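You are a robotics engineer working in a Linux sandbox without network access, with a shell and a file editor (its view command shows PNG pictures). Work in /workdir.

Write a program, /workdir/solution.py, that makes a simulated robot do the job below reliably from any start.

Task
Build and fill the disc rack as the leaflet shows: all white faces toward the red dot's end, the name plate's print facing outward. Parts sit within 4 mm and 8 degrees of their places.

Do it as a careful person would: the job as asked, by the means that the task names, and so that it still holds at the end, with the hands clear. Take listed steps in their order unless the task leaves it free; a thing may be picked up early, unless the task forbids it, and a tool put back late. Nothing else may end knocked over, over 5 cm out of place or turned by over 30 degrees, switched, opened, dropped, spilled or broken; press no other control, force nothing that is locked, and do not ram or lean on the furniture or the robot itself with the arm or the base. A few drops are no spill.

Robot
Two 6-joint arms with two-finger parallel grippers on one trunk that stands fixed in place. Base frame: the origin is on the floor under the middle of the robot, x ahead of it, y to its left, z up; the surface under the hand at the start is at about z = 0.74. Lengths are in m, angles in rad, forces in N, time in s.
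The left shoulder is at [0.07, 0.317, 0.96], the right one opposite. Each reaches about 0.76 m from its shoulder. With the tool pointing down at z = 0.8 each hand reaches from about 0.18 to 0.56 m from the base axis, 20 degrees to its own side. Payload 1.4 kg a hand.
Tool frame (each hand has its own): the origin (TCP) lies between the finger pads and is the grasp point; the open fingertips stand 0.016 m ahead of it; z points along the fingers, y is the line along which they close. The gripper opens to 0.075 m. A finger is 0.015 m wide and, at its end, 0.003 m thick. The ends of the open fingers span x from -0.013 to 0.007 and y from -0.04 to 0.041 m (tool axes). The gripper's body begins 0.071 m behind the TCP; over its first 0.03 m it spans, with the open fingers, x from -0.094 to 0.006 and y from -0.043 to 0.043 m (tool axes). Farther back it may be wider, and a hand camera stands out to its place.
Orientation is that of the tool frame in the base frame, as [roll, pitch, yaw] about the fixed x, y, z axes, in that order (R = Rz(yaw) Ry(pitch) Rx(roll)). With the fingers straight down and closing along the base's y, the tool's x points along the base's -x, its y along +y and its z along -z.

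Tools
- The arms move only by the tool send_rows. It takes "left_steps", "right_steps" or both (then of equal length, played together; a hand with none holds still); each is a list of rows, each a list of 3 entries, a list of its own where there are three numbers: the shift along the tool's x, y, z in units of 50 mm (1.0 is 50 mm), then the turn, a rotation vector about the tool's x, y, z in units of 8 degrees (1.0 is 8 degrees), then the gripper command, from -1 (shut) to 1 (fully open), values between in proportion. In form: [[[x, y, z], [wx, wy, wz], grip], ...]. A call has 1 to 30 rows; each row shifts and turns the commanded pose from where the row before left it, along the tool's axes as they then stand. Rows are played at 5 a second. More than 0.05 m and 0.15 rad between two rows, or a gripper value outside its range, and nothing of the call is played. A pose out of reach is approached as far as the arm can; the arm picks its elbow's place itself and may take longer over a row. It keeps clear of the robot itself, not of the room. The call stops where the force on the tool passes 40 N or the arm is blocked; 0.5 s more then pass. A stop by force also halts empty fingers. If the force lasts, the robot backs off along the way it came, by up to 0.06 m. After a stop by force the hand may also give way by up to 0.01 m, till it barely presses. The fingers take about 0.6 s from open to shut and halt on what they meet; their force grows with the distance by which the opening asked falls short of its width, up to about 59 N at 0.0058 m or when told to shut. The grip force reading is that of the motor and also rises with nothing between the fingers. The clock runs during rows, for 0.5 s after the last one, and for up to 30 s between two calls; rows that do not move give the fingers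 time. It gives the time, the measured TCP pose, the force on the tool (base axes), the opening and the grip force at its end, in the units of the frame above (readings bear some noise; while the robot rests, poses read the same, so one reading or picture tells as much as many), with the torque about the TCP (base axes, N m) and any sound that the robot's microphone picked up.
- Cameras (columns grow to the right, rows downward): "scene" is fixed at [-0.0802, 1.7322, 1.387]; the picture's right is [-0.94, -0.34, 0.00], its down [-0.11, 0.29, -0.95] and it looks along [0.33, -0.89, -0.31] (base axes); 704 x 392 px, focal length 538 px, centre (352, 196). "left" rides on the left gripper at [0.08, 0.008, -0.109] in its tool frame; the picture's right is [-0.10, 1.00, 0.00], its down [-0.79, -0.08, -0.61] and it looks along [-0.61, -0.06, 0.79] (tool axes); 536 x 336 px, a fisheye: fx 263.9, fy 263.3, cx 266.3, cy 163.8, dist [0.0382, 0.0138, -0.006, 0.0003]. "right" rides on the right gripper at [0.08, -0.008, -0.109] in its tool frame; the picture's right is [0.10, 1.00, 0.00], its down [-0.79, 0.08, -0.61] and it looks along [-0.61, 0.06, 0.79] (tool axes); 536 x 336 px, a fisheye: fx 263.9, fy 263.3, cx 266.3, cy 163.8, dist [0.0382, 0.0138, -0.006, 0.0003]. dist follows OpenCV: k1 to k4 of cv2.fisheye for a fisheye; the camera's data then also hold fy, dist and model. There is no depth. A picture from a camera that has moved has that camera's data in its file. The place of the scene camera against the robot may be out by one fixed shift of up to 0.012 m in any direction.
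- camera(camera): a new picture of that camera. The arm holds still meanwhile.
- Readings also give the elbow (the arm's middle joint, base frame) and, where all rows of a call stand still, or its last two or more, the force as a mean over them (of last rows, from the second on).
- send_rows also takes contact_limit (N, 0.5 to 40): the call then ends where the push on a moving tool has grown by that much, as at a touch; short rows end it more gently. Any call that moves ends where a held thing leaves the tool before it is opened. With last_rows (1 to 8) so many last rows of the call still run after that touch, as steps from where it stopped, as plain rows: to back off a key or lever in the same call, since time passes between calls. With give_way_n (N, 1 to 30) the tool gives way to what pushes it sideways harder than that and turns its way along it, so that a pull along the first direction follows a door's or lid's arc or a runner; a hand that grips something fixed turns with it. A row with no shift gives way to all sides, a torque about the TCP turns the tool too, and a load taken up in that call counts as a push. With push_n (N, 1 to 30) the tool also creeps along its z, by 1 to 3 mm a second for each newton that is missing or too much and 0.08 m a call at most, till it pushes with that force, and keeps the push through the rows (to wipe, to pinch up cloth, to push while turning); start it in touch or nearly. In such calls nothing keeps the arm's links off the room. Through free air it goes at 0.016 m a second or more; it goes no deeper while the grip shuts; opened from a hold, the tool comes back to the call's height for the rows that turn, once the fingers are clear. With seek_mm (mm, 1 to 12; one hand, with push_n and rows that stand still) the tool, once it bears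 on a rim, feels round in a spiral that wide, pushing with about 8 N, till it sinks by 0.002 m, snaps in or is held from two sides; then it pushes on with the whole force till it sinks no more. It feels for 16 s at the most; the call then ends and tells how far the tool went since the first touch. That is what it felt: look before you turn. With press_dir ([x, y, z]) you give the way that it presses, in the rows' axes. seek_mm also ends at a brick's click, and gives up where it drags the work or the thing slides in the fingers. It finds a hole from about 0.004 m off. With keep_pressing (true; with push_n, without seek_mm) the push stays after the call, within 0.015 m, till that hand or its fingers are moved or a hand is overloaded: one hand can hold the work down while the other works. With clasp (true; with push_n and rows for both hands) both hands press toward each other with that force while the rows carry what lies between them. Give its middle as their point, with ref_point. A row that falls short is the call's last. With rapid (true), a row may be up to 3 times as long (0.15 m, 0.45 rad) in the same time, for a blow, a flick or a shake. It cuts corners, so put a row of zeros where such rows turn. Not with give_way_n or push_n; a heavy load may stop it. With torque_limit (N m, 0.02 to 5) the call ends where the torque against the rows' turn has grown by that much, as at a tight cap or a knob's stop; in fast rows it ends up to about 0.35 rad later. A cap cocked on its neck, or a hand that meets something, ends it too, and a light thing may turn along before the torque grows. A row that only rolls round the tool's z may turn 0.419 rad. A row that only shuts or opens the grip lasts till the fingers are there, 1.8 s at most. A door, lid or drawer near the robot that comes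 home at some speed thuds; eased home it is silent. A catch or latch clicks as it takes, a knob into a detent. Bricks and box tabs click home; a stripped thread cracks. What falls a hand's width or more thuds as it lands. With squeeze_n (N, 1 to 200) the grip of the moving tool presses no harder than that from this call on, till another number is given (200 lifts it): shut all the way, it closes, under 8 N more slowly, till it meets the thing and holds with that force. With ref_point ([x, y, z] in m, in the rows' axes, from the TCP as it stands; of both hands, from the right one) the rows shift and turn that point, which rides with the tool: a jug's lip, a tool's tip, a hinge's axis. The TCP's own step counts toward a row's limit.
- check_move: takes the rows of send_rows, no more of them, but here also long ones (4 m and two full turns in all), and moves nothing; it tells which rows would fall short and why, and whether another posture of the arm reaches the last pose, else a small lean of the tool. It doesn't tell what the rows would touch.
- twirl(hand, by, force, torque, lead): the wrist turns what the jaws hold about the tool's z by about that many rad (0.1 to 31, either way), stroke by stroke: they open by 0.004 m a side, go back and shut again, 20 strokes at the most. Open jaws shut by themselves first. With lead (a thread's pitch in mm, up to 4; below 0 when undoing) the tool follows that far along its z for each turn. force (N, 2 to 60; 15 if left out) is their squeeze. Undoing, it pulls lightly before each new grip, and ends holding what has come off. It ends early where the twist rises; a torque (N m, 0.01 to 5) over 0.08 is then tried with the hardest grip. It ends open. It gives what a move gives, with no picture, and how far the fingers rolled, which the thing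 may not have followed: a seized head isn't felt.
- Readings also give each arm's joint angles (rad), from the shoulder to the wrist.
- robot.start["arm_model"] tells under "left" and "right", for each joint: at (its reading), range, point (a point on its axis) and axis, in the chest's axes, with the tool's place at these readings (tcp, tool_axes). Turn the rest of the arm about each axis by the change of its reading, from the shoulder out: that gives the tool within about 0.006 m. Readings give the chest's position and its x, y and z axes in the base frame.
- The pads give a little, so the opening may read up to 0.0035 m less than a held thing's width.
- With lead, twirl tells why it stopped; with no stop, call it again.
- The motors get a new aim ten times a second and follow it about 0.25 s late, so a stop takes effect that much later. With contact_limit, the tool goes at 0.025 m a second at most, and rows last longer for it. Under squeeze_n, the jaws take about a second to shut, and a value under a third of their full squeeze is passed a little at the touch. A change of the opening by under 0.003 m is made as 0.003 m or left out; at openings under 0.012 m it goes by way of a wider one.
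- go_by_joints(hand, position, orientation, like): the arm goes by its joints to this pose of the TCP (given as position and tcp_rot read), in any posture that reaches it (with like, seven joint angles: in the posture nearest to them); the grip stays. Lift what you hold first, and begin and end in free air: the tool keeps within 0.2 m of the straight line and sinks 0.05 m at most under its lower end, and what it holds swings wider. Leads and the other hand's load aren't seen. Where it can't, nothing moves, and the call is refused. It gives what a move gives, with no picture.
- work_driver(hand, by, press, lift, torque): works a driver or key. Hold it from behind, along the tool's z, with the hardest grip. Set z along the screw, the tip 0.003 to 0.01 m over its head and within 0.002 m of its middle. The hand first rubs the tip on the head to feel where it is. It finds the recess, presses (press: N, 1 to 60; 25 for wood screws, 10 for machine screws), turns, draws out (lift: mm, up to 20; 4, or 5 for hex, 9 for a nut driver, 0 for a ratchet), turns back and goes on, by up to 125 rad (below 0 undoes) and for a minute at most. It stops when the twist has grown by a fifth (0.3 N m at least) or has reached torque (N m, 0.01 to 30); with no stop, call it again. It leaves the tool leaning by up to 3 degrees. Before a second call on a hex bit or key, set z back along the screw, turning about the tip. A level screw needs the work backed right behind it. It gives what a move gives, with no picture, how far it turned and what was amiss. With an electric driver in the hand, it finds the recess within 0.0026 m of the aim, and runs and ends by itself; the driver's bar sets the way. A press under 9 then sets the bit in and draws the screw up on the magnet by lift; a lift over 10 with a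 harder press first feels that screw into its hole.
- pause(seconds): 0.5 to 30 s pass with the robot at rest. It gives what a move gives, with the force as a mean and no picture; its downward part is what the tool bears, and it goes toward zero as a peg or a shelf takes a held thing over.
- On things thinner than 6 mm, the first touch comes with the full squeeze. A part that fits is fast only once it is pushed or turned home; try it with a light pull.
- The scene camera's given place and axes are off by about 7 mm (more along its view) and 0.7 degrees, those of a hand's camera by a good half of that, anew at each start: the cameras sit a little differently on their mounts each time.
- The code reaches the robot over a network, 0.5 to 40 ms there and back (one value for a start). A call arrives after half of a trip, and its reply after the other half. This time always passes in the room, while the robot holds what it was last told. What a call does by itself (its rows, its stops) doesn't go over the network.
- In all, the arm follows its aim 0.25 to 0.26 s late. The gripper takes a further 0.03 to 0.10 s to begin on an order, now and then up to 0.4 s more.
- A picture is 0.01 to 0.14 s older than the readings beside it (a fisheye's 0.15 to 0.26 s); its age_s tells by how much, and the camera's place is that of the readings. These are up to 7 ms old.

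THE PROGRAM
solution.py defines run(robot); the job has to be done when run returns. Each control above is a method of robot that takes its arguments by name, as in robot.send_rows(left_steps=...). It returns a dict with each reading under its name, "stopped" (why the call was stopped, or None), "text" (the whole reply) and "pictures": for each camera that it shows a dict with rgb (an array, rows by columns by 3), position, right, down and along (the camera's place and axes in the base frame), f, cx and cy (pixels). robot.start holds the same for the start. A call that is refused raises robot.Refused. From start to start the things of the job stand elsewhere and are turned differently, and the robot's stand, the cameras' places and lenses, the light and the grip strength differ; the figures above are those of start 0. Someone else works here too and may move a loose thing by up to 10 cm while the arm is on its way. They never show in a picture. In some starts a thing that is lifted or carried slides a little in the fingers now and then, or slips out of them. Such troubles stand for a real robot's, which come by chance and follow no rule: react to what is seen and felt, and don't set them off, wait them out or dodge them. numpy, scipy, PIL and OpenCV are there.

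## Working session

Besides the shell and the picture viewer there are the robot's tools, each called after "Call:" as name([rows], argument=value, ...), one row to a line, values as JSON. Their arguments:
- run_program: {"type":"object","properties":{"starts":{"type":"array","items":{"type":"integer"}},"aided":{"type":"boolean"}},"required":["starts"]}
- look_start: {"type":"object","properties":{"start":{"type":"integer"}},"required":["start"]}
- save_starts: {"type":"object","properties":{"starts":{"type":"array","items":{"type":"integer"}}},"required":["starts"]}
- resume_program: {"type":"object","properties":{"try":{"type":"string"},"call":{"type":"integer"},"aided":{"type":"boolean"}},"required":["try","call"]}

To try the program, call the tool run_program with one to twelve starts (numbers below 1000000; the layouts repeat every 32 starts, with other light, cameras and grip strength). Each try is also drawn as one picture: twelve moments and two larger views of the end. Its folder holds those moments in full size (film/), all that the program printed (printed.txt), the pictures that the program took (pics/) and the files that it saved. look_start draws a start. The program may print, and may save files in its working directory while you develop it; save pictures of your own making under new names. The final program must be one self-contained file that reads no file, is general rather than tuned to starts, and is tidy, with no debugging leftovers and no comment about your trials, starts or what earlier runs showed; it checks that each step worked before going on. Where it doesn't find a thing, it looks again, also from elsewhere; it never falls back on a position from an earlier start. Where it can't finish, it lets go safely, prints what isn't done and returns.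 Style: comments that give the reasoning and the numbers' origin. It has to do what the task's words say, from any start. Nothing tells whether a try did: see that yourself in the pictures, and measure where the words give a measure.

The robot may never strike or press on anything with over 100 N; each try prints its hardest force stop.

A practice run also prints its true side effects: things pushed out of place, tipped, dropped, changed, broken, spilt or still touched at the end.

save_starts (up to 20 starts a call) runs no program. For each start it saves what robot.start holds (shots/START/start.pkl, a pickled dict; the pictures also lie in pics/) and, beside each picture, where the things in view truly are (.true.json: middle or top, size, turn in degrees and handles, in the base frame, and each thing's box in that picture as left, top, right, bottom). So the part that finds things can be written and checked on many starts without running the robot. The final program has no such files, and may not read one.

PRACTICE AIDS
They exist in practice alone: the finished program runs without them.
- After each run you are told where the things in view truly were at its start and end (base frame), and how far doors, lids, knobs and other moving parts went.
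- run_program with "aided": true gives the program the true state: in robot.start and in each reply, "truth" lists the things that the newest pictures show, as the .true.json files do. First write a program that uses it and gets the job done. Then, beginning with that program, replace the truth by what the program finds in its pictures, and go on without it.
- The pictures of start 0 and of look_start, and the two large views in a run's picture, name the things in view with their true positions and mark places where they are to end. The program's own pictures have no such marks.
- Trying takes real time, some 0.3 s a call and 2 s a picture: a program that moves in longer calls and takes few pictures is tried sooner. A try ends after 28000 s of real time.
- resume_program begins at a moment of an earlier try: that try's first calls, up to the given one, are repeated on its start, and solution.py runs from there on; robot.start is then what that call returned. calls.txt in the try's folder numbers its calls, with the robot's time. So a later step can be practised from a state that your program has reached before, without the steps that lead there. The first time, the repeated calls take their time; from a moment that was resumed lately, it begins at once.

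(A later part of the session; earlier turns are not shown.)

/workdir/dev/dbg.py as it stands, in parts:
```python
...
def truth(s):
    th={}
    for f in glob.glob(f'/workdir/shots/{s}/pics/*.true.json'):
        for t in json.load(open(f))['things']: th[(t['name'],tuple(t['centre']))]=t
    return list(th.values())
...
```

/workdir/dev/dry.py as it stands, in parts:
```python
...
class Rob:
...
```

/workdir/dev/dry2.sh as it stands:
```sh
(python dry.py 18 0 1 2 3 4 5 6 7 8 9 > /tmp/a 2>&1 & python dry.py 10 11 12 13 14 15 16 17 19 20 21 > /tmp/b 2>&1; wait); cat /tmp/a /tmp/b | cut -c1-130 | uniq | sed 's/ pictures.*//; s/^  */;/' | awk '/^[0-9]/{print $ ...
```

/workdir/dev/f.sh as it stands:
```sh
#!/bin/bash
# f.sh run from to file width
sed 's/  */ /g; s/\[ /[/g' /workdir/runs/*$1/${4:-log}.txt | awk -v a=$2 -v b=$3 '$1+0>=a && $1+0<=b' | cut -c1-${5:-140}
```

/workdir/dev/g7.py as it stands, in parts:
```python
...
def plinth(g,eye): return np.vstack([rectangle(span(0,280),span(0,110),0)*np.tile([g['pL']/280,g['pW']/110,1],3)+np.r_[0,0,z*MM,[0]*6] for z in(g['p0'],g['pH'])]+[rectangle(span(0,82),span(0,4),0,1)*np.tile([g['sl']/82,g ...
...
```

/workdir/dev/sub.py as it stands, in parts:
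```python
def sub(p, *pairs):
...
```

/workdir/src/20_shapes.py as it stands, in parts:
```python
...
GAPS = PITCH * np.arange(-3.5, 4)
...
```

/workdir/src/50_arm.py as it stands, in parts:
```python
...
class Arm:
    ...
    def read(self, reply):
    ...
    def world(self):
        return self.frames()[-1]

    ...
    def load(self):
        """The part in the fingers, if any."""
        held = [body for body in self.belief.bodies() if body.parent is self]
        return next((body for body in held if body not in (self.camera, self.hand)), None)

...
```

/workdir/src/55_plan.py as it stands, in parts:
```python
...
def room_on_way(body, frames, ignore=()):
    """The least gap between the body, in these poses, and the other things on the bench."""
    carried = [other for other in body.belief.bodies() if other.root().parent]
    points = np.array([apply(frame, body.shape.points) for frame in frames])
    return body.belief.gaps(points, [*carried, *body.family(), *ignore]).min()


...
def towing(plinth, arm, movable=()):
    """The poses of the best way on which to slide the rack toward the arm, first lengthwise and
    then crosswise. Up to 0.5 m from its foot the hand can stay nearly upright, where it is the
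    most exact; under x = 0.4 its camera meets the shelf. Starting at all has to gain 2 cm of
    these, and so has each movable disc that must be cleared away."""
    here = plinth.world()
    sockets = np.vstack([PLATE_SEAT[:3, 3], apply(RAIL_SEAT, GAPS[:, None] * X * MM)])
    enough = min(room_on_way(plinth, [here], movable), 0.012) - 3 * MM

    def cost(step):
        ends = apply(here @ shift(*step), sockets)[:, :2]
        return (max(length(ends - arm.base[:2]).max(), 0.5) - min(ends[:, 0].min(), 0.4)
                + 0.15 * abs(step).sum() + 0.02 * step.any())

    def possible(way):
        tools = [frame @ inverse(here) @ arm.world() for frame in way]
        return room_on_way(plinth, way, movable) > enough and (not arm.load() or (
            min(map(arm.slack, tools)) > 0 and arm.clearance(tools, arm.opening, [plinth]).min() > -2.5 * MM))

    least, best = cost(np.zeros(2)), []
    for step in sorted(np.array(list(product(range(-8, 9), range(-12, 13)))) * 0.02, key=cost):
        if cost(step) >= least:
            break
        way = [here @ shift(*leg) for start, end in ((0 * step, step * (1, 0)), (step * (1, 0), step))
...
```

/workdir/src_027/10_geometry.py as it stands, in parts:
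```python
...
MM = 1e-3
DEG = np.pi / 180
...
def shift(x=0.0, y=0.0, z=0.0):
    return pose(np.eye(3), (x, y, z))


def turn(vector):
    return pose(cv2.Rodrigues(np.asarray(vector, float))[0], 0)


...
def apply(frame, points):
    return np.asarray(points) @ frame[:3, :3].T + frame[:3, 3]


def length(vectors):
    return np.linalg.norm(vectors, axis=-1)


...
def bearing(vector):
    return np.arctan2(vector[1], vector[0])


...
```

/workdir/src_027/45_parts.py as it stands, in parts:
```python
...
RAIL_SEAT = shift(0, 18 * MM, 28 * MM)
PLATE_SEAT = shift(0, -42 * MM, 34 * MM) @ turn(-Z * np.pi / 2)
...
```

View /workdir/runs/029_start178/film.png

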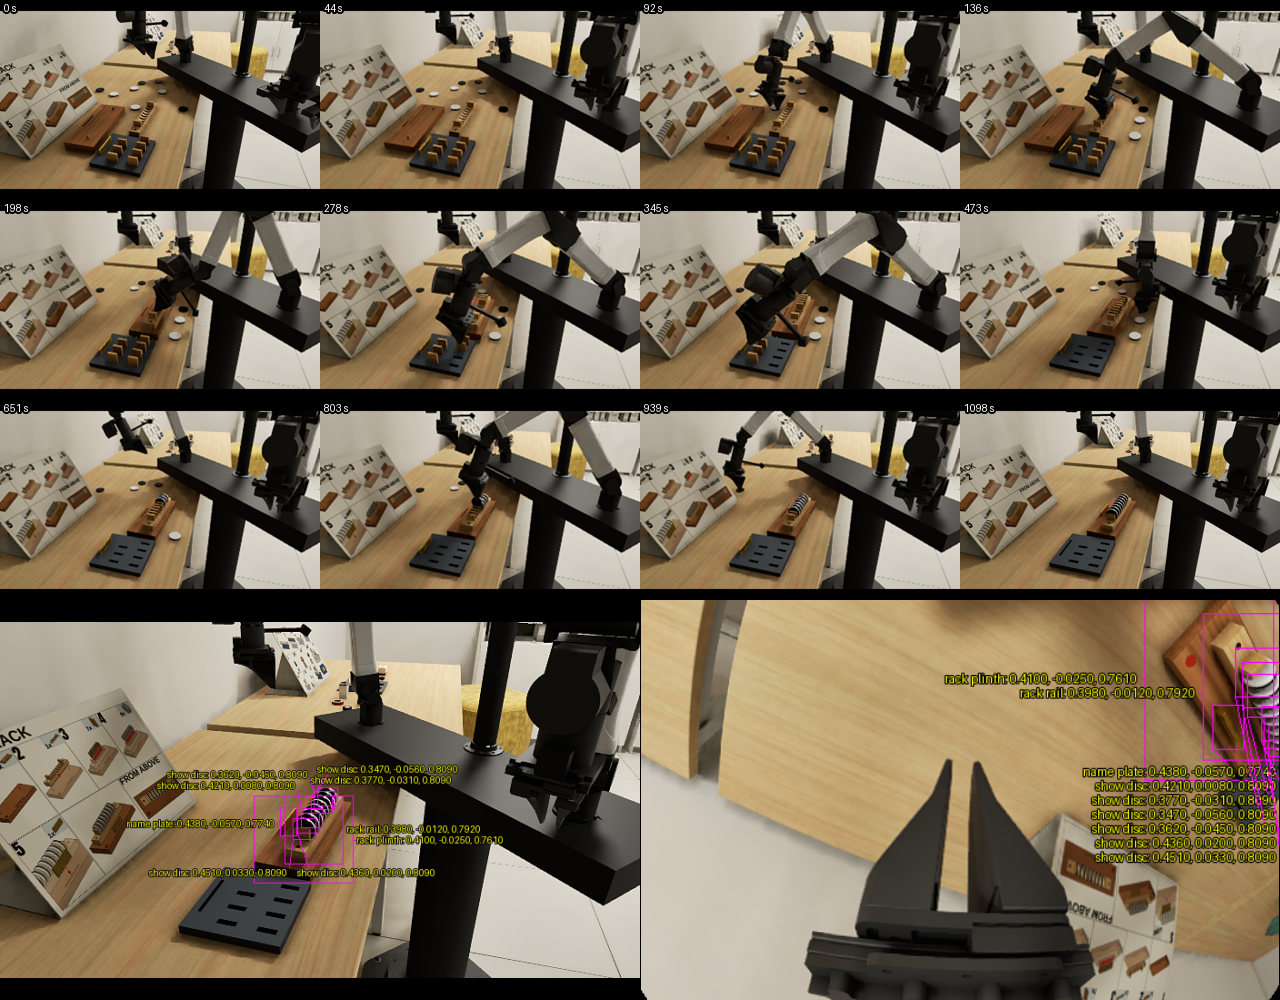

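```bash
cd /workdir/dev && cp -r ../src ../src_029; python3 seq.py 029 | cut -c1-200 | tail -30; cat seq.py
```

```text
start142 . ABAARBC AARBA.CC AB. ARBAABARBC ARBC . ARBC . . . . . . . . . 
start178 A. . . ARBC ABARBC . . . . . . . . . . . ARBC 
start195 AA. . . . ARBC ABARBAAABAABAABA|. . . . . . . . . . . A. 
start199 . ARBC . . . A. . . . . . . . . . . . 
start200 . . . . AARBC A. ARBC ARBC . . . . . . . . . 
start201 . . ARBC . . . ARBC . . . . . . . . . . 
start208 . . . . . ABAABARBC AAABARBC ABARBC . . . . . . . . . 
start210 ARC|. . . ARBC ARBARBCCC . ARBC . . . . . . . . . AAA. 
start211 . AA. . . . ARBC . . . . . . . . . . . 
start212 . . ABAABARBC AABAARBC . ARBAAAARBC ABAA. A. . . . . . . . . . 
[(('disc', 1), 80), (('divider', 1), 51), (('divider', 2), 8), (('divider', 3), 2), (('divider', 4), 7), (('divider', 5), 1), (('divider', 11), 1), (('name', 1), 8), (('name', 2), 1), (('name', 4), 1)
{'rail': [0.72, 0.76, 0.8, 0.87], 'divider': [0.57, 0.57, 0.59, 0.65], 'disc': [0.37, 0.44, 0.55, 0.56], 'name': [0.66, 0.73, 0.83, 0.84]}
import sys,glob,re,collections
tot=collections.Counter(); sup=collections.defaultdict(list)
for run in sorted(sum((glob.glob(f'/workdir/runs/{a}*') for a in sys.argv[1:]),[])):
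    out=[]; cur=''
    for l in open(run+'/log.txt'):
        m=re.match(r'\S+ c\d+ p\d+ (A|B|C|R|SEATED|PLAN) (\w+)',l)
        if not m: continue
        if m[1]=='PLAN': cur+='|' if cur else ''
        elif m[1]=='SEATED':
            out.append(cur); tot[m[2],cur.count('A')]+=1; cur=''
            sup[m[2]].append(float(re.search(r' (\d\.\d+) ',l)[1]))
        else: cur+=m[1]
    print(run[-8:],' '.join(o.replace('ABC','.') if 0<i<8 or i==16 else o.replace('AC','.') for i,o in enumerate(out)),cur)
print(sorted(tot.items()))
print({k:sorted(v)[:4] for k,v in sup.items()})
```

```bash
cd /workdir/dev; nproc; cat dry.py; python3 - <<'EOF'
from dbg import *
for s in range(22):
    T=truth(s); g=lambda n:[t for t in T if t['name']==n]
    f=lambda t:f"{t['centre'][0]:.2f},{t['centre'][1]:.2f},{t['yaw']:.0f}"
    D=np.array([t['centre'][:2] for t in g('show disc')])
    print(s,'pl',f(g('rack plinth')[0]),'rail',f(g('rack rail')[0]),'plate',f(g('name plate')[0]),'discs',len(D),D.min(0).round(2),D.max(0).round(2))
EOF
```

```text
2
"""kinematic dry run of the job on saved layouts: perfect arms, no pictures"""
from dbg import *
import traceback
S=load(); from sol import *
V='-v' in sys.argv
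KD=pickle.load(open('/workdir/dev/discs.pkl','rb'))
LF={18:(.712,-.155,-136),4:(.741,.248,-89),6:(.65,.17,-89),7:(.65,.175,-87),8:(.62,.14,-92),9:(.553,.247,-82),10:(.629,.188,-97),11:(.732,.287,-89),13:(.758,.069,-94),17:(.64,.06,-88),20:(.731,.177,-84),3:(.691,.252,-88)}
LAST=[0]
S.NOTE=lambda *a:(LAST.__setitem__(0,a) or V and a[0]=='dragged' or V and a[0]=='PLAN' or a[0] in('DRAG','RELAY','PULL') or a[0]=='PLAN' and (max(a[3],a[5])>1.5 or a[4]=='right')) and print('   ',*[brief(S,x) if getattr(x,'shape',0)==(4,4) else np.round(x,2) if not isinstance(x,str) else x for x in a])
class Rob:
    Refused=ValueError
    def __init__(s,d):
        s.start=d; s.d=dict(d); s.T={h:pose(Rotation.from_euler('xyz',d[h+'_tcp_rot']).as_matrix(),d[h+'_position']) for h in('left','right')}; s.w={'left':0,'right':0}; s.t=0; s.n=0; s.worst={}
    def camera(s,camera): s.n+=1; return dict(pictures={camera:{'x':1}})
    def send_rows(s,**k):
        for h in s.T:
            rows=k.get(h+'_steps',[]); assert len(rows)<=30
            for p,w,g in rows:
                assert np.isfinite([p,w]).all() and length(p)<=1 and length(w)*8*DEG<=.15 and -1<=g<=1
                s.T[h]=s.T[h]@shift(*np.array(p)*.05)@turn(np.array(w)*8*DEG); s.t+=.2
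                o=(g+1)/2*.075; s.w[h]*=o<s.w[h]; s.d[h+'_opening']=max(o,s.w[h])
            s.d[h+'_position']=s.T[h][:3,3]; s.d[h+'_tcp_rot']=Rotation.from_matrix(s.T[h][:3,:3]).as_euler('xyz')
        s.t+=.5; return dict(s.d,stopped=None)
class FV(View):
    def __init__(s,camera,picture): s.camera=camera; s.belief=camera.belief; s.picture=PIC; s.size=np.array([536,336])
    def fit(s,*a,**k): return .9
    support=fit
    def sees(s,p): return s.shows(p[None,:3,3]+.01*Z,.5)[0]
    def sightings(s,shape):
        if shape is not Disc: return [p for n,p in W.items() if n==type(shape).__name__.lower() and s.sees(p)]
        return [p for p in W['discs'] if s.sees(p) and s.belief.gaps(p[None,:3,3]+.005*Z,[])[0]>0]
    def recognise(s,b,places,sockets=()):
        if places and V: print('     found',b.name,places[0][:2,3])
        if places: b.put(None,places[0]@(Disc.stances[int(places[0][0,3]*1e3)%2] if 'disc' in b.name else shift())); return .9
    def chart(s): s.belief.bare|=s.shows(BENCH,.55)
    def ink(s,p): return 1,1
    def confirms(s,p): return True
S.View=FV
co=Job.close_on
def close_on(self,arm,part,guise,grip):
    arm.robot.w[arm.name]=grip.width-.001; p=part.world()[:2,3]
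    if part in self.discs and part.parent is None: W['discs']=[d for d in W['discs'] if length(d[:2,3]-p)>.02]
    return co(self,arm,part,guise,grip)
Job.close_on=close_on
dr=Job.rake
def drag(self,disc):
    p=disc.world()[:2,3]; dr(self,disc); q=p+.06*LAST[0][1][:2]
    if disc is self.plate: W['holder']=shift(*.5*(q-p))@W['holder']; return
    W['discs']=[d for d in W['discs'] if length(d[:2,3]-p)>.02]+[shift(*(p+.65*(q-p)),.74)]
Job.rake=drag
ro=Arm.route
def route(self,goal):
    P=ro(self,goal); c=self.clearance(P,self.opening,load=self.load()).min(); sl=self.slack(goal)
    if c<-.002 or sl<-.02: print('    route',self.name,getattr(self.load(),'name',''),'clear %.3f slack %.2f'%(c,sl),self.world()[:3,3],goal[:3,3])
    return P
Arm.route=route
for s in [int(a) for a in sys.argv[1:] if a!='-v'] or range(22):
    d=pickle.load(open(f'/workdir/shots/{s}/start.pkl','rb')); tr=truth(s); PIC=d['pictures']['left']
    th=lambda n:[shift(*t['centre'][:2],.74)@turn(Z*t['yaw']*DEG) for t in tr if t['name']==n]
    W=dict(plinth=th('rack plinth')[0],rail=th('rack rail')[0],holder=th('name plate')[0]@shift(y=-.0675),discs=th('show disc'),leaflet=shift(*LF[s][:2],.74)@turn(Z*LF[s][2]*DEG) if s in LF else shift(.75,.25,.74)@turn(-Z*1.57))
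    rng=np.random.default_rng(s)
    if s in KD: W['discs']=[shift(*p,.74) for p in KD[s]]
    while len(W['discs'])<8:
        p=shift(rng.uniform(.25,.6),rng.uniform(-.35,-.2),.74)
        if min(length(p[:2,3]-q[:2,3]) for q in W['discs'])>.08: W['discs'].append(p)
    r=Rob(d); t=time.time()
    try: S.run(r); e=''
    except Setback as x: e=str(x)
    except Exception: e=traceback.format_exc()[-500:]
    print(s,'%.0fs %d pictures, cpu %.0f'%(r.t,r.n,time.time()-t),e)
0 pl 0.50,0.23,-103 rail 0.29,0.18,71 plate 0.52,0.59,-52 discs 6 [ 0.27 -0.18] [0.48 0.02]
1 pl 0.49,0.24,-102 rail 0.28,0.29,-37 plate 0.53,0.52,-79 discs 6 [ 0.24 -0.19] [0.6  0.02]
2 pl 0.46,0.21,-93 rail 0.35,0.23,-90 plate 0.51,0.53,-96 discs 6 [ 0.26 -0.12] [0.62 0.23]
3 pl 0.57,0.24,-101 rail 0.35,0.27,-66 plate 0.47,0.49,-96 discs 6 [ 0.28 -0.24] [0.49 0.07]
4 pl 0.62,0.21,-104 rail 0.41,0.21,-100 plate 0.56,0.51,-80 discs 6 [ 0.33 -0.2 ] [0.68 0.01]
5 pl 0.50,0.23,91 rail 0.29,0.16,-148 plate 0.56,0.54,-76 discs 6 [ 0.25 -0.23] [0.52 0.02]
6 pl 0.46,0.17,-93 rail 0.29,0.28,-50 plate 0.55,0.45,-92 discs 6 [ 0.35 -0.15] [0.57 0.17]
7 pl 0.51,0.23,93 rail 0.33,0.30,134 plate 0.60,0.52,-77 discs 6 [ 0.31 -0.23] [0.62 0.08]
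8 pl 0.52,0.10,-86 rail 0.32,0.18,-48 plate 0.56,0.42,-77 discs 6 [ 0.33 -0.27] [0.75 0.02]
9 pl 0.42,0.23,-91 rail 0.22,0.20,-121 plate 0.46,0.52,-72 discs 6 [ 0.18 -0.19] [0.4  0.02]
10 pl 0.51,0.17,-95 rail 0.29,0.24,-132 plate 0.49,0.47,-98 discs 6 [ 0.23 -0.18] [0.51 0.09]
11 pl 0.57,0.28,-90 rail 0.41,0.29,66 plate 0.52,0.54,-102 discs 6 [ 0.35 -0.12] [0.53 0.12]
12 pl 0.48,0.30,80 rail 0.31,0.32,111 plate 0.42,0.60,-72 discs 6 [0.22 0.  ] [0.64 0.1 ]
13 pl 0.66,0.17,-92 rail 0.44,0.15,32 plate 0.51,0.39,-74 discs 6 [ 0.37 -0.33] [0.63 0.03]
14 pl 0.51,0.21,-107 rail 0.30,0.27,-107 plate 0.49,0.56,-72 discs 6 [ 0.31 -0.21] [0.54 0.08]
15 pl 0.52,0.16,-94 rail 0.32,0.27,-129 plate 0.59,0.40,-105 discs 6 [ 0.29 -0.3 ] [ 0.52 -0.04]
16 pl 0.49,0.19,-104 rail 0.29,0.20,118 plate 0.45,0.47,-79 discs 6 [ 0.28 -0.23] [0.54 0.  ]
17 pl 0.46,0.11,-75 rail 0.30,0.40,75 plate 0.56,0.38,-99 discs 6 [ 0.2  -0.31] [ 0.46 -0.06]
18 pl 0.62,-0.08,46 rail 0.45,-0.04,-136 plate 0.64,0.06,-136 discs 6 [ 0.25 -0.42] [ 0.51 -0.03]
19 pl 0.56,0.10,90 rail 0.46,0.19,-93 plate 0.53,0.41,-88 discs 6 [ 0.27 -0.26] [0.6  0.18]
20 pl 0.60,0.17,-97 rail 0.41,0.15,-45 plate 0.55,0.44,-84 discs 6 [ 0.37 -0.15] [0.72 0.01]
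21 pl 0.50,0.11,89 rail 0.32,0.18,-99 plate 0.52,0.41,-120 discs 6 [ 0.36 -0.23] [ 0.62 -0.03]
```

```bash
cd /workdir/dev && python3 - <<'EOF'
s=open('dry.py').read()
s=s.replace("""    d=pickle.load(open(f'/workdir/shots/{s}/start.pkl','rb'))""","""    seed=s; s=s if s<22 else s%22
    d=pickle.load(open(f'/workdir/shots/{s}/start.pkl','rb'))""")
s=s.replace("""    r=Rob(d); t=time.time()""","""    if seed>=22:
        rng=np.random.default_rng(seed); c=W['plinth'][:3,3]*(1,1,0)
        for _ in range(500):
            G=shift(rng.uniform(.42,.66),rng.uniform(.08,.31))@turn(Z*rng.uniform(-8,8)*DEG+Z*44*DEG*(s==18))@shift(*-c)
            if seed>=1000: G=shift(rng.uniform(.52,.64),rng.uniform(-.12,.05))@turn(Z*(rng.uniform(-46,-25)+44*(s==18))*DEG)@shift(*-c)
            P=[(G@p)[:2,3] for p in W['discs']+[W['rail'],W['holder']@shift(y=.0675)]]
            if all(p[0]>.18 and min(length(p-(.06,.3)),length(p-(.06,-.3)))<.71 for p in P) and length(P[-1]-(.06,.3))<.64 and P[-2][0]>.22: break
        W={k:[G@p for p in v] if k=='discs' else G@v for k,v in W.items()}
        if rng.random()<.5: W['plinth']=W['plinth']@turn(Z*np.pi)
        print('  ',*[f"{k} {W[k][0,3]:.2f},{W[k][1,3]:.2f},{bearing(W[k][:,0])/DEG:.0f}" for k in('plinth','rail','holder')])
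    s=seed
    r=Rob(d); t=time.time()""")
open('dry.py','w').write(s)
EOF
(python dry.py $(seq 22 2 65) 1000 1002 1004 1006 1008 > /tmp/a 2>&1 & python dry.py $(seq 23 2 65) 1001 1003 1005 1007 1009 > /tmp/b 2>&1; wait); cat /tmp/a /tmp/b | grep -v "RELAY\|DRAG\|PULL\|PLAN" | cut -c1-100 | uniq | sed 's/ pictures.*//; s/^  */;/' | awk '/^[0-9]/{print $0 s; s=""; next}{s=s $0}' | cut -c1-330
```

```text
Still running in the background as job /tmp/bash_jobs.1000/e91d8c8ad1b0 (pid 9865).
```

```bash
J=/tmp/bash_jobs.1000/e91d8c8ad1b0; for i in $(seq 56); do [ -f $J/rc ] && break; sleep 10; done; cat $J/rc $J/stdout; grep -c cpu /tmp/a /tmp/b
```

```text
/tmp/a:27
/tmp/b:23cat: /tmp/bash_jobs.1000/e91d8c8ad1b0/rc: No such file or directory
```

```bash
cat /tmp/a /tmp/b | grep -v "RELAY\|DRAG\|PULL\|PLAN" | cut -c1-100 | uniq | sed 's/ [0-9]* pictures,//; s/^  */;/' | awk '/^[0-9]/{print $0 s; s=""; next}{s=s $0}' | cut -c1-300; tail -5 /tmp/b
```

```text
22 695s cpu 38 ;plinth 0.51,0.13,-110 rail 0.30,0.10,64 holder 0.52,0.45,-59
24 727s cpu 29 ;plinth 0.50,0.17,-92 rail 0.40,0.19,-89 holder 0.47,0.50,-95
26 643s cpu 37 ;plinth 0.54,0.13,-111 rail 0.34,0.16,-107 holder 0.45,0.44,-87
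28 608s cpu 35 ;plinth 0.43,0.09,-96 rail 0.26,0.21,-53 holder 0.46,0.37,-95Trying again, as no free place is known for the rail.
30 653s cpu 33 ;plinth 0.48,0.18,-93 rail 0.29,0.28,-55 holder 0.49,0.48,-84
32 614s cpu 33 ;plinth 0.50,0.24,-87 rail 0.27,0.28,-124 holder 0.36,0.53,-90
34 695s cpu 32 ;plinth 0.51,0.29,-107 rail 0.34,0.33,104 holder 0.42,0.58,-79
36 629s cpu 36 ;plinth 0.46,0.17,79 rail 0.25,0.21,-101 holder 0.34,0.49,-66
38 712s cpu 29 ;plinth 0.54,0.14,-100 rail 0.34,0.14,122 holder 0.41,0.40,-75
40 712s cpu 35 ;plinth 0.53,0.16,92 rail 0.38,0.06,-90 holder 0.38,0.27,-90;route left name plate clear 0.024 slack -0.08 [0.443 0.267 0.82 ] [0.576 0.166 0.839]
42 664s cpu 25 ;plinth 0.59,0.10,-89 rail 0.40,0.06,-37 holder 0.43,0.35,-76
44 703s cpu 56 ;plinth 0.45,0.14,-105 rail 0.25,0.10,69 holder 0.43,0.46,-54;route right rail clear -0.007 slack 0.03 [ 0.395 -0.124  0.95 ] [ 0.254 -0.05   0.933]Trying again, as no free place is known for the rail.
46 789s cpu 129 ;plinth 0.61,0.10,81 rail 0.51,0.12,-96 holder 0.62,0.42,-102;route left name plate clear 0.019 slack -0.03 [0.267 0.067 0.813] [0.552 0.126 0.837]
48 620s cpu 38 ;plinth 0.51,0.22,-104 rail 0.31,0.22,-100 holder 0.39,0.51,-80
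50 674s cpu 39 ;plinth 0.44,0.21,85 rail 0.27,0.33,-52 holder 0.46,0.49,-94;route left rail clear -0.009 slack 0.10 [0.316 0.265 0.828] [ 0.306 -0.124  0.828]
52 653s cpu 34 ;plinth 0.42,0.21,101 rail 0.22,0.26,-41 holder 0.36,0.50,-70;route left rail clear -0.011 slack 0.13 [0.282 0.206 0.828] [ 0.35  -0.117  0.828]
54 624s cpu 32 ;plinth 0.56,0.10,-96 rail 0.34,0.18,-133 holder 0.47,0.41,-99
56 727s cpu 32 ;plinth 0.59,0.21,76 rail 0.42,0.24,107 holder 0.49,0.49,-76
58 635s cpu 37 ;plinth 0.49,0.28,69 rail 0.29,0.36,-111 holder 0.43,0.62,-76
60 708s cpu 34 ;plinth 0.50,0.09,-111 rail 0.30,0.12,111 holder 0.42,0.37,-86
62 702s cpu 28 ;plinth 0.49,0.24,97 rail 0.34,0.13,-85 holder 0.32,0.34,-85
64 607s cpu 32 ;plinth 0.50,0.28,-104 rail 0.30,0.28,-52 holder 0.41,0.55,-91
1000 293s cpu 19 ;plinth 0.55,0.03,43 rail 0.43,0.23,-174 holder 0.68,0.32,-140Trying again, as the divider no. 1 is out of reach.Giving up, as the divider no. 1 is out of reach.Not put in: divider no. 1, divider no. 2, divider no. 3, divider no. 4, divider no. 5, divider no. 6
1002 729s cpu 42 ;plinth 0.57,-0.06,-134 rail 0.44,0.05,77 holder 0.62,0.23,-106
1004 744s cpu 48 ;plinth 0.52,-0.06,-136 rail 0.37,0.10,-136 holder 0.61,0.27,-101;route right  clear -0.002 slack 0.44 [ 0.302 -0.401  0.976] [ 0.246 -0.251  0.808];route right  clear -0.021 slack 0.57 [ 0.302 -0.401  0.976] [ 0.183 -0.383  0.798]
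1006 812s cpu 40 ;plinth 0.61,-0.04,51 rail 0.44,0.05,93 holder 0.63,0.25,-104
1008 749s cpu 32 ;plinth 0.64,0.05,-118 rail 0.45,0.04,-120 holder 0.56,0.23,-120
23 742s cpu 32 ;plinth 0.59,0.23,72 rail 0.38,0.30,-43 holder 0.59,0.50,-85
25 773s cpu 50 ;plinth 0.51,0.08,-106 rail 0.29,0.13,-71 holder 0.37,0.35,-101;route right  clear -0.019 slack 0.43 [ 0.302 -0.401  0.976] [ 0.179 -0.26   0.796];route left  clear 0.001 slack -0.02 [0.302 0.401 0.976] [ 0.226 -0.208  0.807]
27 736s cpu 34 ;plinth 0.59,0.15,-95 rail 0.37,0.10,-154 holder 0.61,0.43,-82
29 612s cpu 36 ;plinth 0.43,0.20,-87 rail 0.25,0.26,134 holder 0.46,0.47,-77
31 726s cpu 25 ;plinth 0.64,0.10,92 rail 0.44,0.06,-118 holder 0.59,0.36,-69
33 639s cpu 30 ;plinth 0.53,0.21,97 rail 0.36,0.20,73 holder 0.38,0.46,-95
35 154s cpu 22 ;plinth 0.50,0.19,-85 rail 0.29,0.14,39 holder 0.27,0.35,-67Trying again, as the divider no. 1 is out of reach.Giving up, as the divider no. 1 is out of reach.Not put in: divider no. 1, divider no. 2, divider no. 3, divider no. 4, divider no. 5, divider no. 6
37 714s cpu 30 ;plinth 0.59,0.15,-95 rail 0.39,0.26,-130 holder 0.60,0.41,-106
39 644s cpu 31 ;plinth 0.54,0.20,99 rail 0.41,0.51,69 holder 0.60,0.48,-105
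41 798s cpu 38 ;plinth 0.62,0.28,88 rail 0.51,0.37,-95 holder 0.53,0.59,-90
43 729s cpu 24 ;plinth 0.58,0.09,81 rail 0.41,0.19,-107 holder 0.58,0.42,-128
45 717s cpu 29 ;plinth 0.56,0.20,-98 rail 0.34,0.24,-33 holder 0.51,0.47,-75
47 696s cpu 51 ;plinth 0.46,0.25,-96 rail 0.24,0.27,-61 holder 0.28,0.50,-91;route left  clear -0.005 slack 0.59 [0.476 0.192 0.854] [0.175 0.073 0.796]
49 627s cpu 34 ;plinth 0.51,0.22,89 rail 0.30,0.15,-150 holder 0.51,0.50,-78
51 625s cpu 36 ;plinth 0.47,0.26,88 rail 0.30,0.34,129 holder 0.52,0.53,-82
53 748s cpu 28 ;plinth 0.64,0.10,-88 rail 0.45,0.07,-118 holder 0.60,0.37,-69;route left  clear 0.030 slack -0.03 [0.5   0.35  0.975] [0.63  0.389 0.83 ]
55 710s cpu 37 ;plinth 0.62,0.28,85 rail 0.46,0.31,61 holder 0.52,0.56,-107
57 695s cpu 34 ;plinth 0.58,0.19,93 rail 0.38,0.15,37 holder 0.36,0.36,-69Trying again, as the place of the name plate is out of reach.Giving up, as the place of the name plate is out of reach.Not put in: name plate.
59 738s cpu 38 ;plinth 0.56,0.27,80 rail 0.37,0.40,-135 holder 0.59,0.53,-111
61 637s cpu 29 ;plinth 0.51,0.26,-72 rail 0.33,0.54,78 holder 0.53,0.54,-96
63 654s cpu 32 ;plinth 0.55,0.31,85 rail 0.45,0.41,-98 holder 0.48,0.62,-93;route left name plate clear 0.029 slack -0.05 [0.546 0.616 0.82 ] [0.557 0.312 0.839]
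65 623s cpu 35 ;plinth 0.43,0.20,-93 rail 0.25,0.28,-101 holder 0.41,0.53,-122
1001 743s cpu 43 ;plinth 0.54,-0.10,-115 rail 0.40,-0.01,41 holder 0.55,0.20,-127;route left  clear -0.003 slack 0.20 [0.302 0.401 0.976] [ 0.244 -0.318  0.807]
Trying again, as the place of the disc no. 6 is out of reach.
Trying again, as the place of the disc no. 6 is out of reach.
Trying again, as the place of the disc no. 6 is out of reach.
Trying again, as the place of the disc no. 6 is out of reach.
Trying again, as the place of the disc no. 6 is out of reach.
```

```bash
kill -- -$(cat /tmp/bash_jobs.1000/e91d8c8ad1b0/pid) 2>/dev/null; cd /workdir/dev && python3 - <<'EOF'
from sub import sub
sub('src/55_plan.py',
('''    """The poses of the best way on which to slide the rack''','''    def possible(way):'''),
'''    """The poses of the best way on which to slide the rack toward the arm, first lengthwise and
    then crosswise. Up to 0.5 m from its foot the hand can stay nearly upright, where it is the
    most exact; the name plate can't be put in any other way. Under x = 0.4 the camera meets the
    shelf. Starting at all has to gain 2 cm, and so has each disc that must be cleared away."""
    here = plinth.world()
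    sockets = np.vstack([PLATE_SEAT[:3, 3], apply(RAIL_SEAT, GAPS[:, None] * X * MM)])
    enough = min(room_on_way(plinth, [here], movable), 0.012) - 3 * MM

    def cost(step):
        ends = apply(here @ shift(*step), sockets)[:, :2]
        beyond = np.maximum(length(ends - arm.base[:2]) - 0.5, 0)
        return (beyond.max() + 3 * beyond[0] - min(ends[:, 0].min(), 0.4)
                + 0.15 * abs(step).sum() + 0.02 * step.any())

''')
EOF
(timeout 500 python dry.py 57 40 46 63 18 > /tmp/a 2>&1 & timeout 500 python dry.py 5 7 19 21 12 13 > /tmp/b 2>&1; wait); cat /tmp/a /tmp/b | grep -v "DRAG\|PLAN" | cut -c1-100 | uniq | sed 's/ [0-9]* pictures,//; s/^  */;/' | awk '/^[0-9]/{print $0 s; s=""; next}{s=s $0}' | cut -c1-300
```

```text
57 724s cpu 35 ;plinth 0.58,0.19,93 rail 0.38,0.15,37 holder 0.36,0.36,-69;RELAY disc no. 2 left 0.11;RELAY disc no. 3 right 0.57;PULL [-0.04  0.1 ]
40 638s cpu 34 ;plinth 0.53,0.16,92 rail 0.38,0.06,-90 holder 0.38,0.27,-90;PULL [ 0.14 -0.  ]Trying again, as the place of the name plate is out of reach.;route left name plate clear 0.024 slack -0.08 [0.443 0.267 0.82 ] [0.576 0.166 0.839]
46 785s cpu 29 ;plinth 0.61,0.10,81 rail 0.51,0.12,-96 holder 0.62,0.42,-102;RELAY disc no. 1 left 0.12;PULL [0.   0.14]
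63 654s cpu 33 ;plinth 0.55,0.31,85 rail 0.45,0.41,-98 holder 0.48,0.62,-93;PULL [0.   0.04];RELAY disc no. 1 left 0.11;route left name plate clear 0.029 slack -0.05 [0.546 0.616 0.82 ] [0.557 0.312 0.839]
18 825s cpu 54 ;RELAY disc no. 1 right 0.11;RELAY disc no. 2 left 0.15;RELAY disc no. 3 right 0.12;RELAY rail left 0.26;PULL [-0.12  0.22];route left divider no. 1 clear -0.005 slack 0.92 [0.595 0.192 0.83 ] [ 0.321 -0.036  0.871];RELAY name plate right 1.63
5 619s cpu 42 
7 637s cpu 35 
19 618s cpu 31 ;PULL [0.  0.1];route left  clear -0.002 slack 0.70 [0.448 0.161 0.854] [ 0.26  -0.142  0.808]
21 626s cpu 30 ;PULL [0.   0.02]
12 631s cpu 32 
13 686s cpu 31 ;RELAY disc no. 2 left 0.11;RELAY disc no. 8 right 0.81;RELAY rail left 0.21;PULL [ 0.06 -0.18]
```

```bash
cd /workdir/dev && python3 - <<'EOF'
from sub import sub
sub('src/55_plan.py',
('''    most exact; the name plate can't''','''    here = plinth.world()
    sockets'''),
'''    most exact; past 0.52 m it can't put the name plate in. Under x = 0.4 its camera meets the
    shelf. Starting at all has to gain 2 cm, and so has each disc that must be cleared away."""
''',
('''        beyond = np.maximum''','''    def possible'''),
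'''        spans = length(ends - arm.base[:2])
        return (max(spans.max(), 0.5) + 3 * max(spans[0], 0.52) - min(ends[:, 0].min(), 0.4)
                + 0.15 * abs(step).sum() + 0.02 * step.any())

''')
EOF
(timeout 500 python dry.py 57 46 > /tmp/a 2>&1 & timeout 500 python dry.py 21 18 > /tmp/b 2>&1; wait); cat /tmp/a /tmp/b | grep -v "DRAG" | cut -c1-100 | uniq | sed 's/ [0-9]* pictures,//; s/^  */;/' | awk '/^[0-9]/{print $0 s; s=""; next}{s=s $0}' | cut -c1-400; grep -h "PLAN name\|RELAY name\|PULL" ../runs/029_start{178,210}/log.txt | cut -c1-90
```

```text
57 669s cpu 30 ;plinth 0.58,0.19,93 rail 0.38,0.15,37 holder 0.36,0.36,-69;PULL [0.1  0.04];RELAY divider no. 1 left 0.2;RELAY divider no. 2 left 0.22Trying again, as the place of the name plate is out of reach.Giving up, as the place of the name plate is out of reach.Not put in: name plate.
46 789s cpu 91 ;plinth 0.61,0.10,81 rail 0.51,0.12,-96 holder 0.62,0.42,-102;PULL [0.04 0.1 ];PLAN disc no. 6 right 1.73 left 0.15 17 1;RELAY name plate left 3.28;PLAN name plate left 1.0 left 2.04 50 50;route left name plate clear 0.019 slack -0.03 [0.267 0.067 0.813] [0.552 0.126 0.837]
21 625s cpu 27 
18 795s cpu 90 ;RELAY disc no. 1 right 0.11;RELAY disc no. 3 right 0.12;RELAY rail left 0.26;PLAN rail left 0.93 left 1.6 13 13;PULL [-0.12  0.2 ];RELAY name plate right 1.63;PLAN name plate right 0.33 right 0.07 22 22
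186s c125 p35 PULL [-0.12  0.2 ] 
994s c764 p243 RELAY name plate right 1.83 
1050s c781 p246 PLAN name plate right 0.32 right 0.05 22 22 
184s c124 p35 PULL [-0.12  0.2 ] 
999s c773 p251 RELAY name plate right 1.87 
1026s c791 p255 RELAY name plate left 0.31 
1067s c808 p258 PLAN name plate right 0.05 right 0.07 22 22 
```

```bash
cd /workdir/dev && sed -i 's/max(spans\[0\], 0.52)/max(spans[0], 0.51)/; s/past 0.52 m/past 0.51 m/' ../src/55_plan.py
(timeout 500 python dry.py 57 46 > /tmp/a 2>&1 & timeout 500 python dry.py 21 18 > /tmp/b 2>&1; wait); cat /tmp/a /tmp/b | grep -v "DRAG" | cut -c1-100 | uniq | sed 's/ [0-9]* pictures,//; s/^  */;/' | awk '/^[0-9]/{print $0 s; s=""; next}{s=s $0}' | cut -c1-400; bash f.sh 029_start178 990 1100 log 110;  bash f.sh 029_start210 995 1140 log 110
```

```text
57 720s cpu 39 ;plinth 0.58,0.19,93 rail 0.38,0.15,37 holder 0.36,0.36,-69;RELAY disc no. 2 left 0.11;RELAY disc no. 3 right 0.57;PULL [-0.02  0.08];PLAN divider no. 1 left 0.76 right 1.06 37 14;PLAN divider no. 2 left 0.74 right 1.17 44 31
46 785s cpu 28 ;plinth 0.61,0.10,81 rail 0.51,0.12,-96 holder 0.62,0.42,-102;RELAY disc no. 1 left 0.12;PULL [0.   0.14];PLAN disc no. 6 right 1.73 left 0.17 17 1;PLAN name plate left 3.3 left 1.25 94 94
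21 626s cpu 33 ;PULL [0.   0.02]
18 795s cpu 125 ;RELAY disc no. 1 right 0.11;RELAY disc no. 3 right 0.12;RELAY rail left 0.26;PLAN rail left 0.93 left 1.6 13 13;PULL [-0.12  0.2 ];RELAY name plate right 1.63;PLAN name plate right 0.33 right 0.07 22 22
990s c761 p242 SEATED disc no. 5 0.96 True pli:0.88
994s c764 p243 stock 0 discs lost lef:0.98 pli:0.86 pli:0.90 hol:0.79
994s c764 p243 INK 0.72942924 True 
994s c764 p243 RELAY name plate right 1.83 
1003s c768 p244 aim name plate [-3.7 1.9 -2.8 -0.5 -0.2 -0. ] hol:0.89
1004s c770 p245 aim name plate [2.6 0.6 -0.3 0.1 0.1 0. ] hol:0.82
1007s c773 p246 aim name plate [-1.7 -0.1 -0.2 0.1 0.4 -0.1] hol:0.68 hol:0.00
1050s c781 p246 PLAN name plate right 0.32 right 0.05 22 22 
1060s c785 p247 aim name plate [1. -1.3 -3.2 -3.6 0.3 -0.1] nam:0.92
1061s c787 p248 aim name plate [1.7 -1.4 1.8 -0.7 0. -0.5] nam:0.71 nam:0.00
1063s c789 p249 aim name plate [1.6 0.2 -0.5 0.7 -0.3 -0.2] nam:0.63 nam:0.00
1071s c795 p250 aim plinth [-2.8 -0.3 -1.1 -0.2 -1.6 -0.1] pli:0.80 pli:0.00 nam:0.93
1074s c797 p251 aim plinth [0.3 -1.6 -2.1 -0.4 1.6 0.3] pli:0.76 pli:0.00 nam:0.95
1076s c799 p252 aim plinth [1.3 -1.9 -0.3 0.2 0.5 0.2] pli:0.77 pli:0.00 nam:0.98
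1078s c801 p253 aim plinth [0.2 0.9 0.5 0.2 -1.7 -0.4] pli:0.74 pli:0.00 nam:0.89
1080s c804 p254 aim plinth [-1.6 0.8 -1.3 -0.1 2.1 0.4] pli:0.74 pli:0.00 nam:0.96
1083s c806 p255 A name plate [0.23 4.69 -1.26] [5.29 -0.04 0. ] [0.2 1. 1.3] 0.73 pli:0.73 nam:0.92
1084s c808 p256 R name plate [0.4 3.77 -4.38] [4.74 0.06 0.03] [-0.1 0.6 1. ] 0.75 pli:0.75 nam:0.90
1087s c810 p257 B name plate [-0.07 0.92 -8.32] [0.7 0.23 -0.02] [2.8 2.4 0.2] 0.74 pli:0.74 nam:0.91
1089s c812 p258 C name plate [-0.11 0.88 -8.92] [-0. 0.23 0.1 ] [-6.5 -5.4 -0.1] 0.75 pli:0.75 nam:0.95
1092s c816 p259 SEATED name plate 0.66 True pli:0.76 pli:0.00
995s c770 p250 SEATED disc no. 5 0.86 True pli:0.83
999s c773 p251 stock 0 discs lost lef:0.95 pli:0.87 pli:0.94 hol:0.80
999s c773 p251 INK 0.6878693 True 
999s c773 p251 RELAY name plate right 1.87 
1008s c777 p252 aim name plate [-1.8 -1.7 -3.5 0. -0.3 0. ] hol:0.90
1010s c779 p253 aim name plate [-0.9 2. -0.1 -0. -0.1 -0.1] hol:0.88
1011s c781 p254 aim name plate [-0.5 2.2 1.8 0.1 0.2 -0.2] hol:0.71 hol:0.00
1012s c783 p255 aim name plate [-0.3 1.5 0.5 0.3 0.4 -0.1] hol:0.71 hol:0.00
1026s c791 p255 RELAY name plate left 0.31 
1042s c795 p256 aim name plate [-4.7 3.7 3.2 1.2 1.9 -0.4] nam:0.97
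1043s c797 p257 aim name plate [2.2 1.4 -0.4 0.9 1.1 0.6] nam:0.90
1045s c800 p258 aim name plate [0.5 1. -0.4 -0.1 -0.1 0. ] nam:0.71 nam:0.00
1067s c808 p258 PLAN name plate right 0.05 right 0.07 22 22 
1082s c813 p259 aim name plate [0. -3.6 -3.4 -0.3 1.2 -0. ] nam:0.98
1084s c815 p260 aim name plate [1. 2.5 -0.5 -0.2 0. -0.1] nam:0.94
1086s c818 p261 aim name plate [2.1 1.8 -1. 0. 0.1 -0.2] nam:0.97
1088s c821 p262 aim name plate [-0.6 1. -1.7 -0.1 -0.4 0. ] nam:0.94
1095s c827 p263 aim plinth [-2.9 0.9 -4.5 0.1 1.4 -0.4] pli:0.84 nam:0.94
1097s c830 p264 aim plinth [1.6 -1.4 -0.9 -0.1 -1.5 0.4] pli:0.80 pli:0.00 nam:0.93
1099s c832 p265 aim plinth [-0.6 -1.5 -2.2 0.1 -0.6 0.3] pli:0.79 pli:0.00 nam:0.93
1101s c834 p266 aim plinth [-0.6 -0.6 -0.7 -0. 0. 0.3] pli:0.79 pli:0.00 nam:0.93
1104s c836 p267 A name plate [-1.9 5.21 -0.1 ] [5.28 -0.13 -0.14] [1. 0.8 2.4] 0.78 pli:0.78 nam:0.96
1107s c840 p268 aim plinth [-0.6 2. -0.4 -0.1 -0. -0.2] pli:0.80 pli:0.00 nam:0.95
1109s c842 p269 aim plinth [-0.1 -1. -0.8 -0.1 -0.3 0.2] pli:0.81 nam:0.95
1111s c844 p270 A name plate [1.49 3.53 -0.24] [4.78 0. 0.17] [5.3 3.3 7.4] 0.79 pli:0.79 nam:0.95
1114s c848 p271 aim plinth [0.4 -2.3 -1.2 0.2 -0.3 -0. ] pli:0.82 nam:0.95
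1116s c851 p272 aim plinth [-0.9 -0.1 -1.7 -0.1 0.1 -0.1] pli:0.79 pli:0.00 nam:0.93
1119s c853 p273 A name plate [-0.74 4.35 -0.55] [5.14 -0.03 -0.02] [-2.5 -1. 1.6] 0.77 pli:0.77 nam:0.95
1122s c857 p274 aim plinth [-0.6 0.8 -1.8 -0.1 -0.3 0.2] pli:0.79 pli:0.00 nam:0.97
1125s c859 p275 A name plate [-0.36 2.79 -4.54] [4.74 -0.13 0.24] [0.6 -0.2 0.1] 0.77 pli:0.77 nam:0.87
1128s c861 p276 B name plate [0.25 1.03 -8.51] [0.11 0.28 0.07] [-4.8 -4.6 0.3] 0.76 pli:0.76 nam:0.83
1129s c863 p277 C name plate [0.32 1.09 -8.67] [0.11 0.29 0.12] [-1.7 -2.9 0.5] 0.75 pli:0.75 nam:0.84
1132s c867 p278 SEATED name plate 0.83 True pli:0.79 pli:0.00
```

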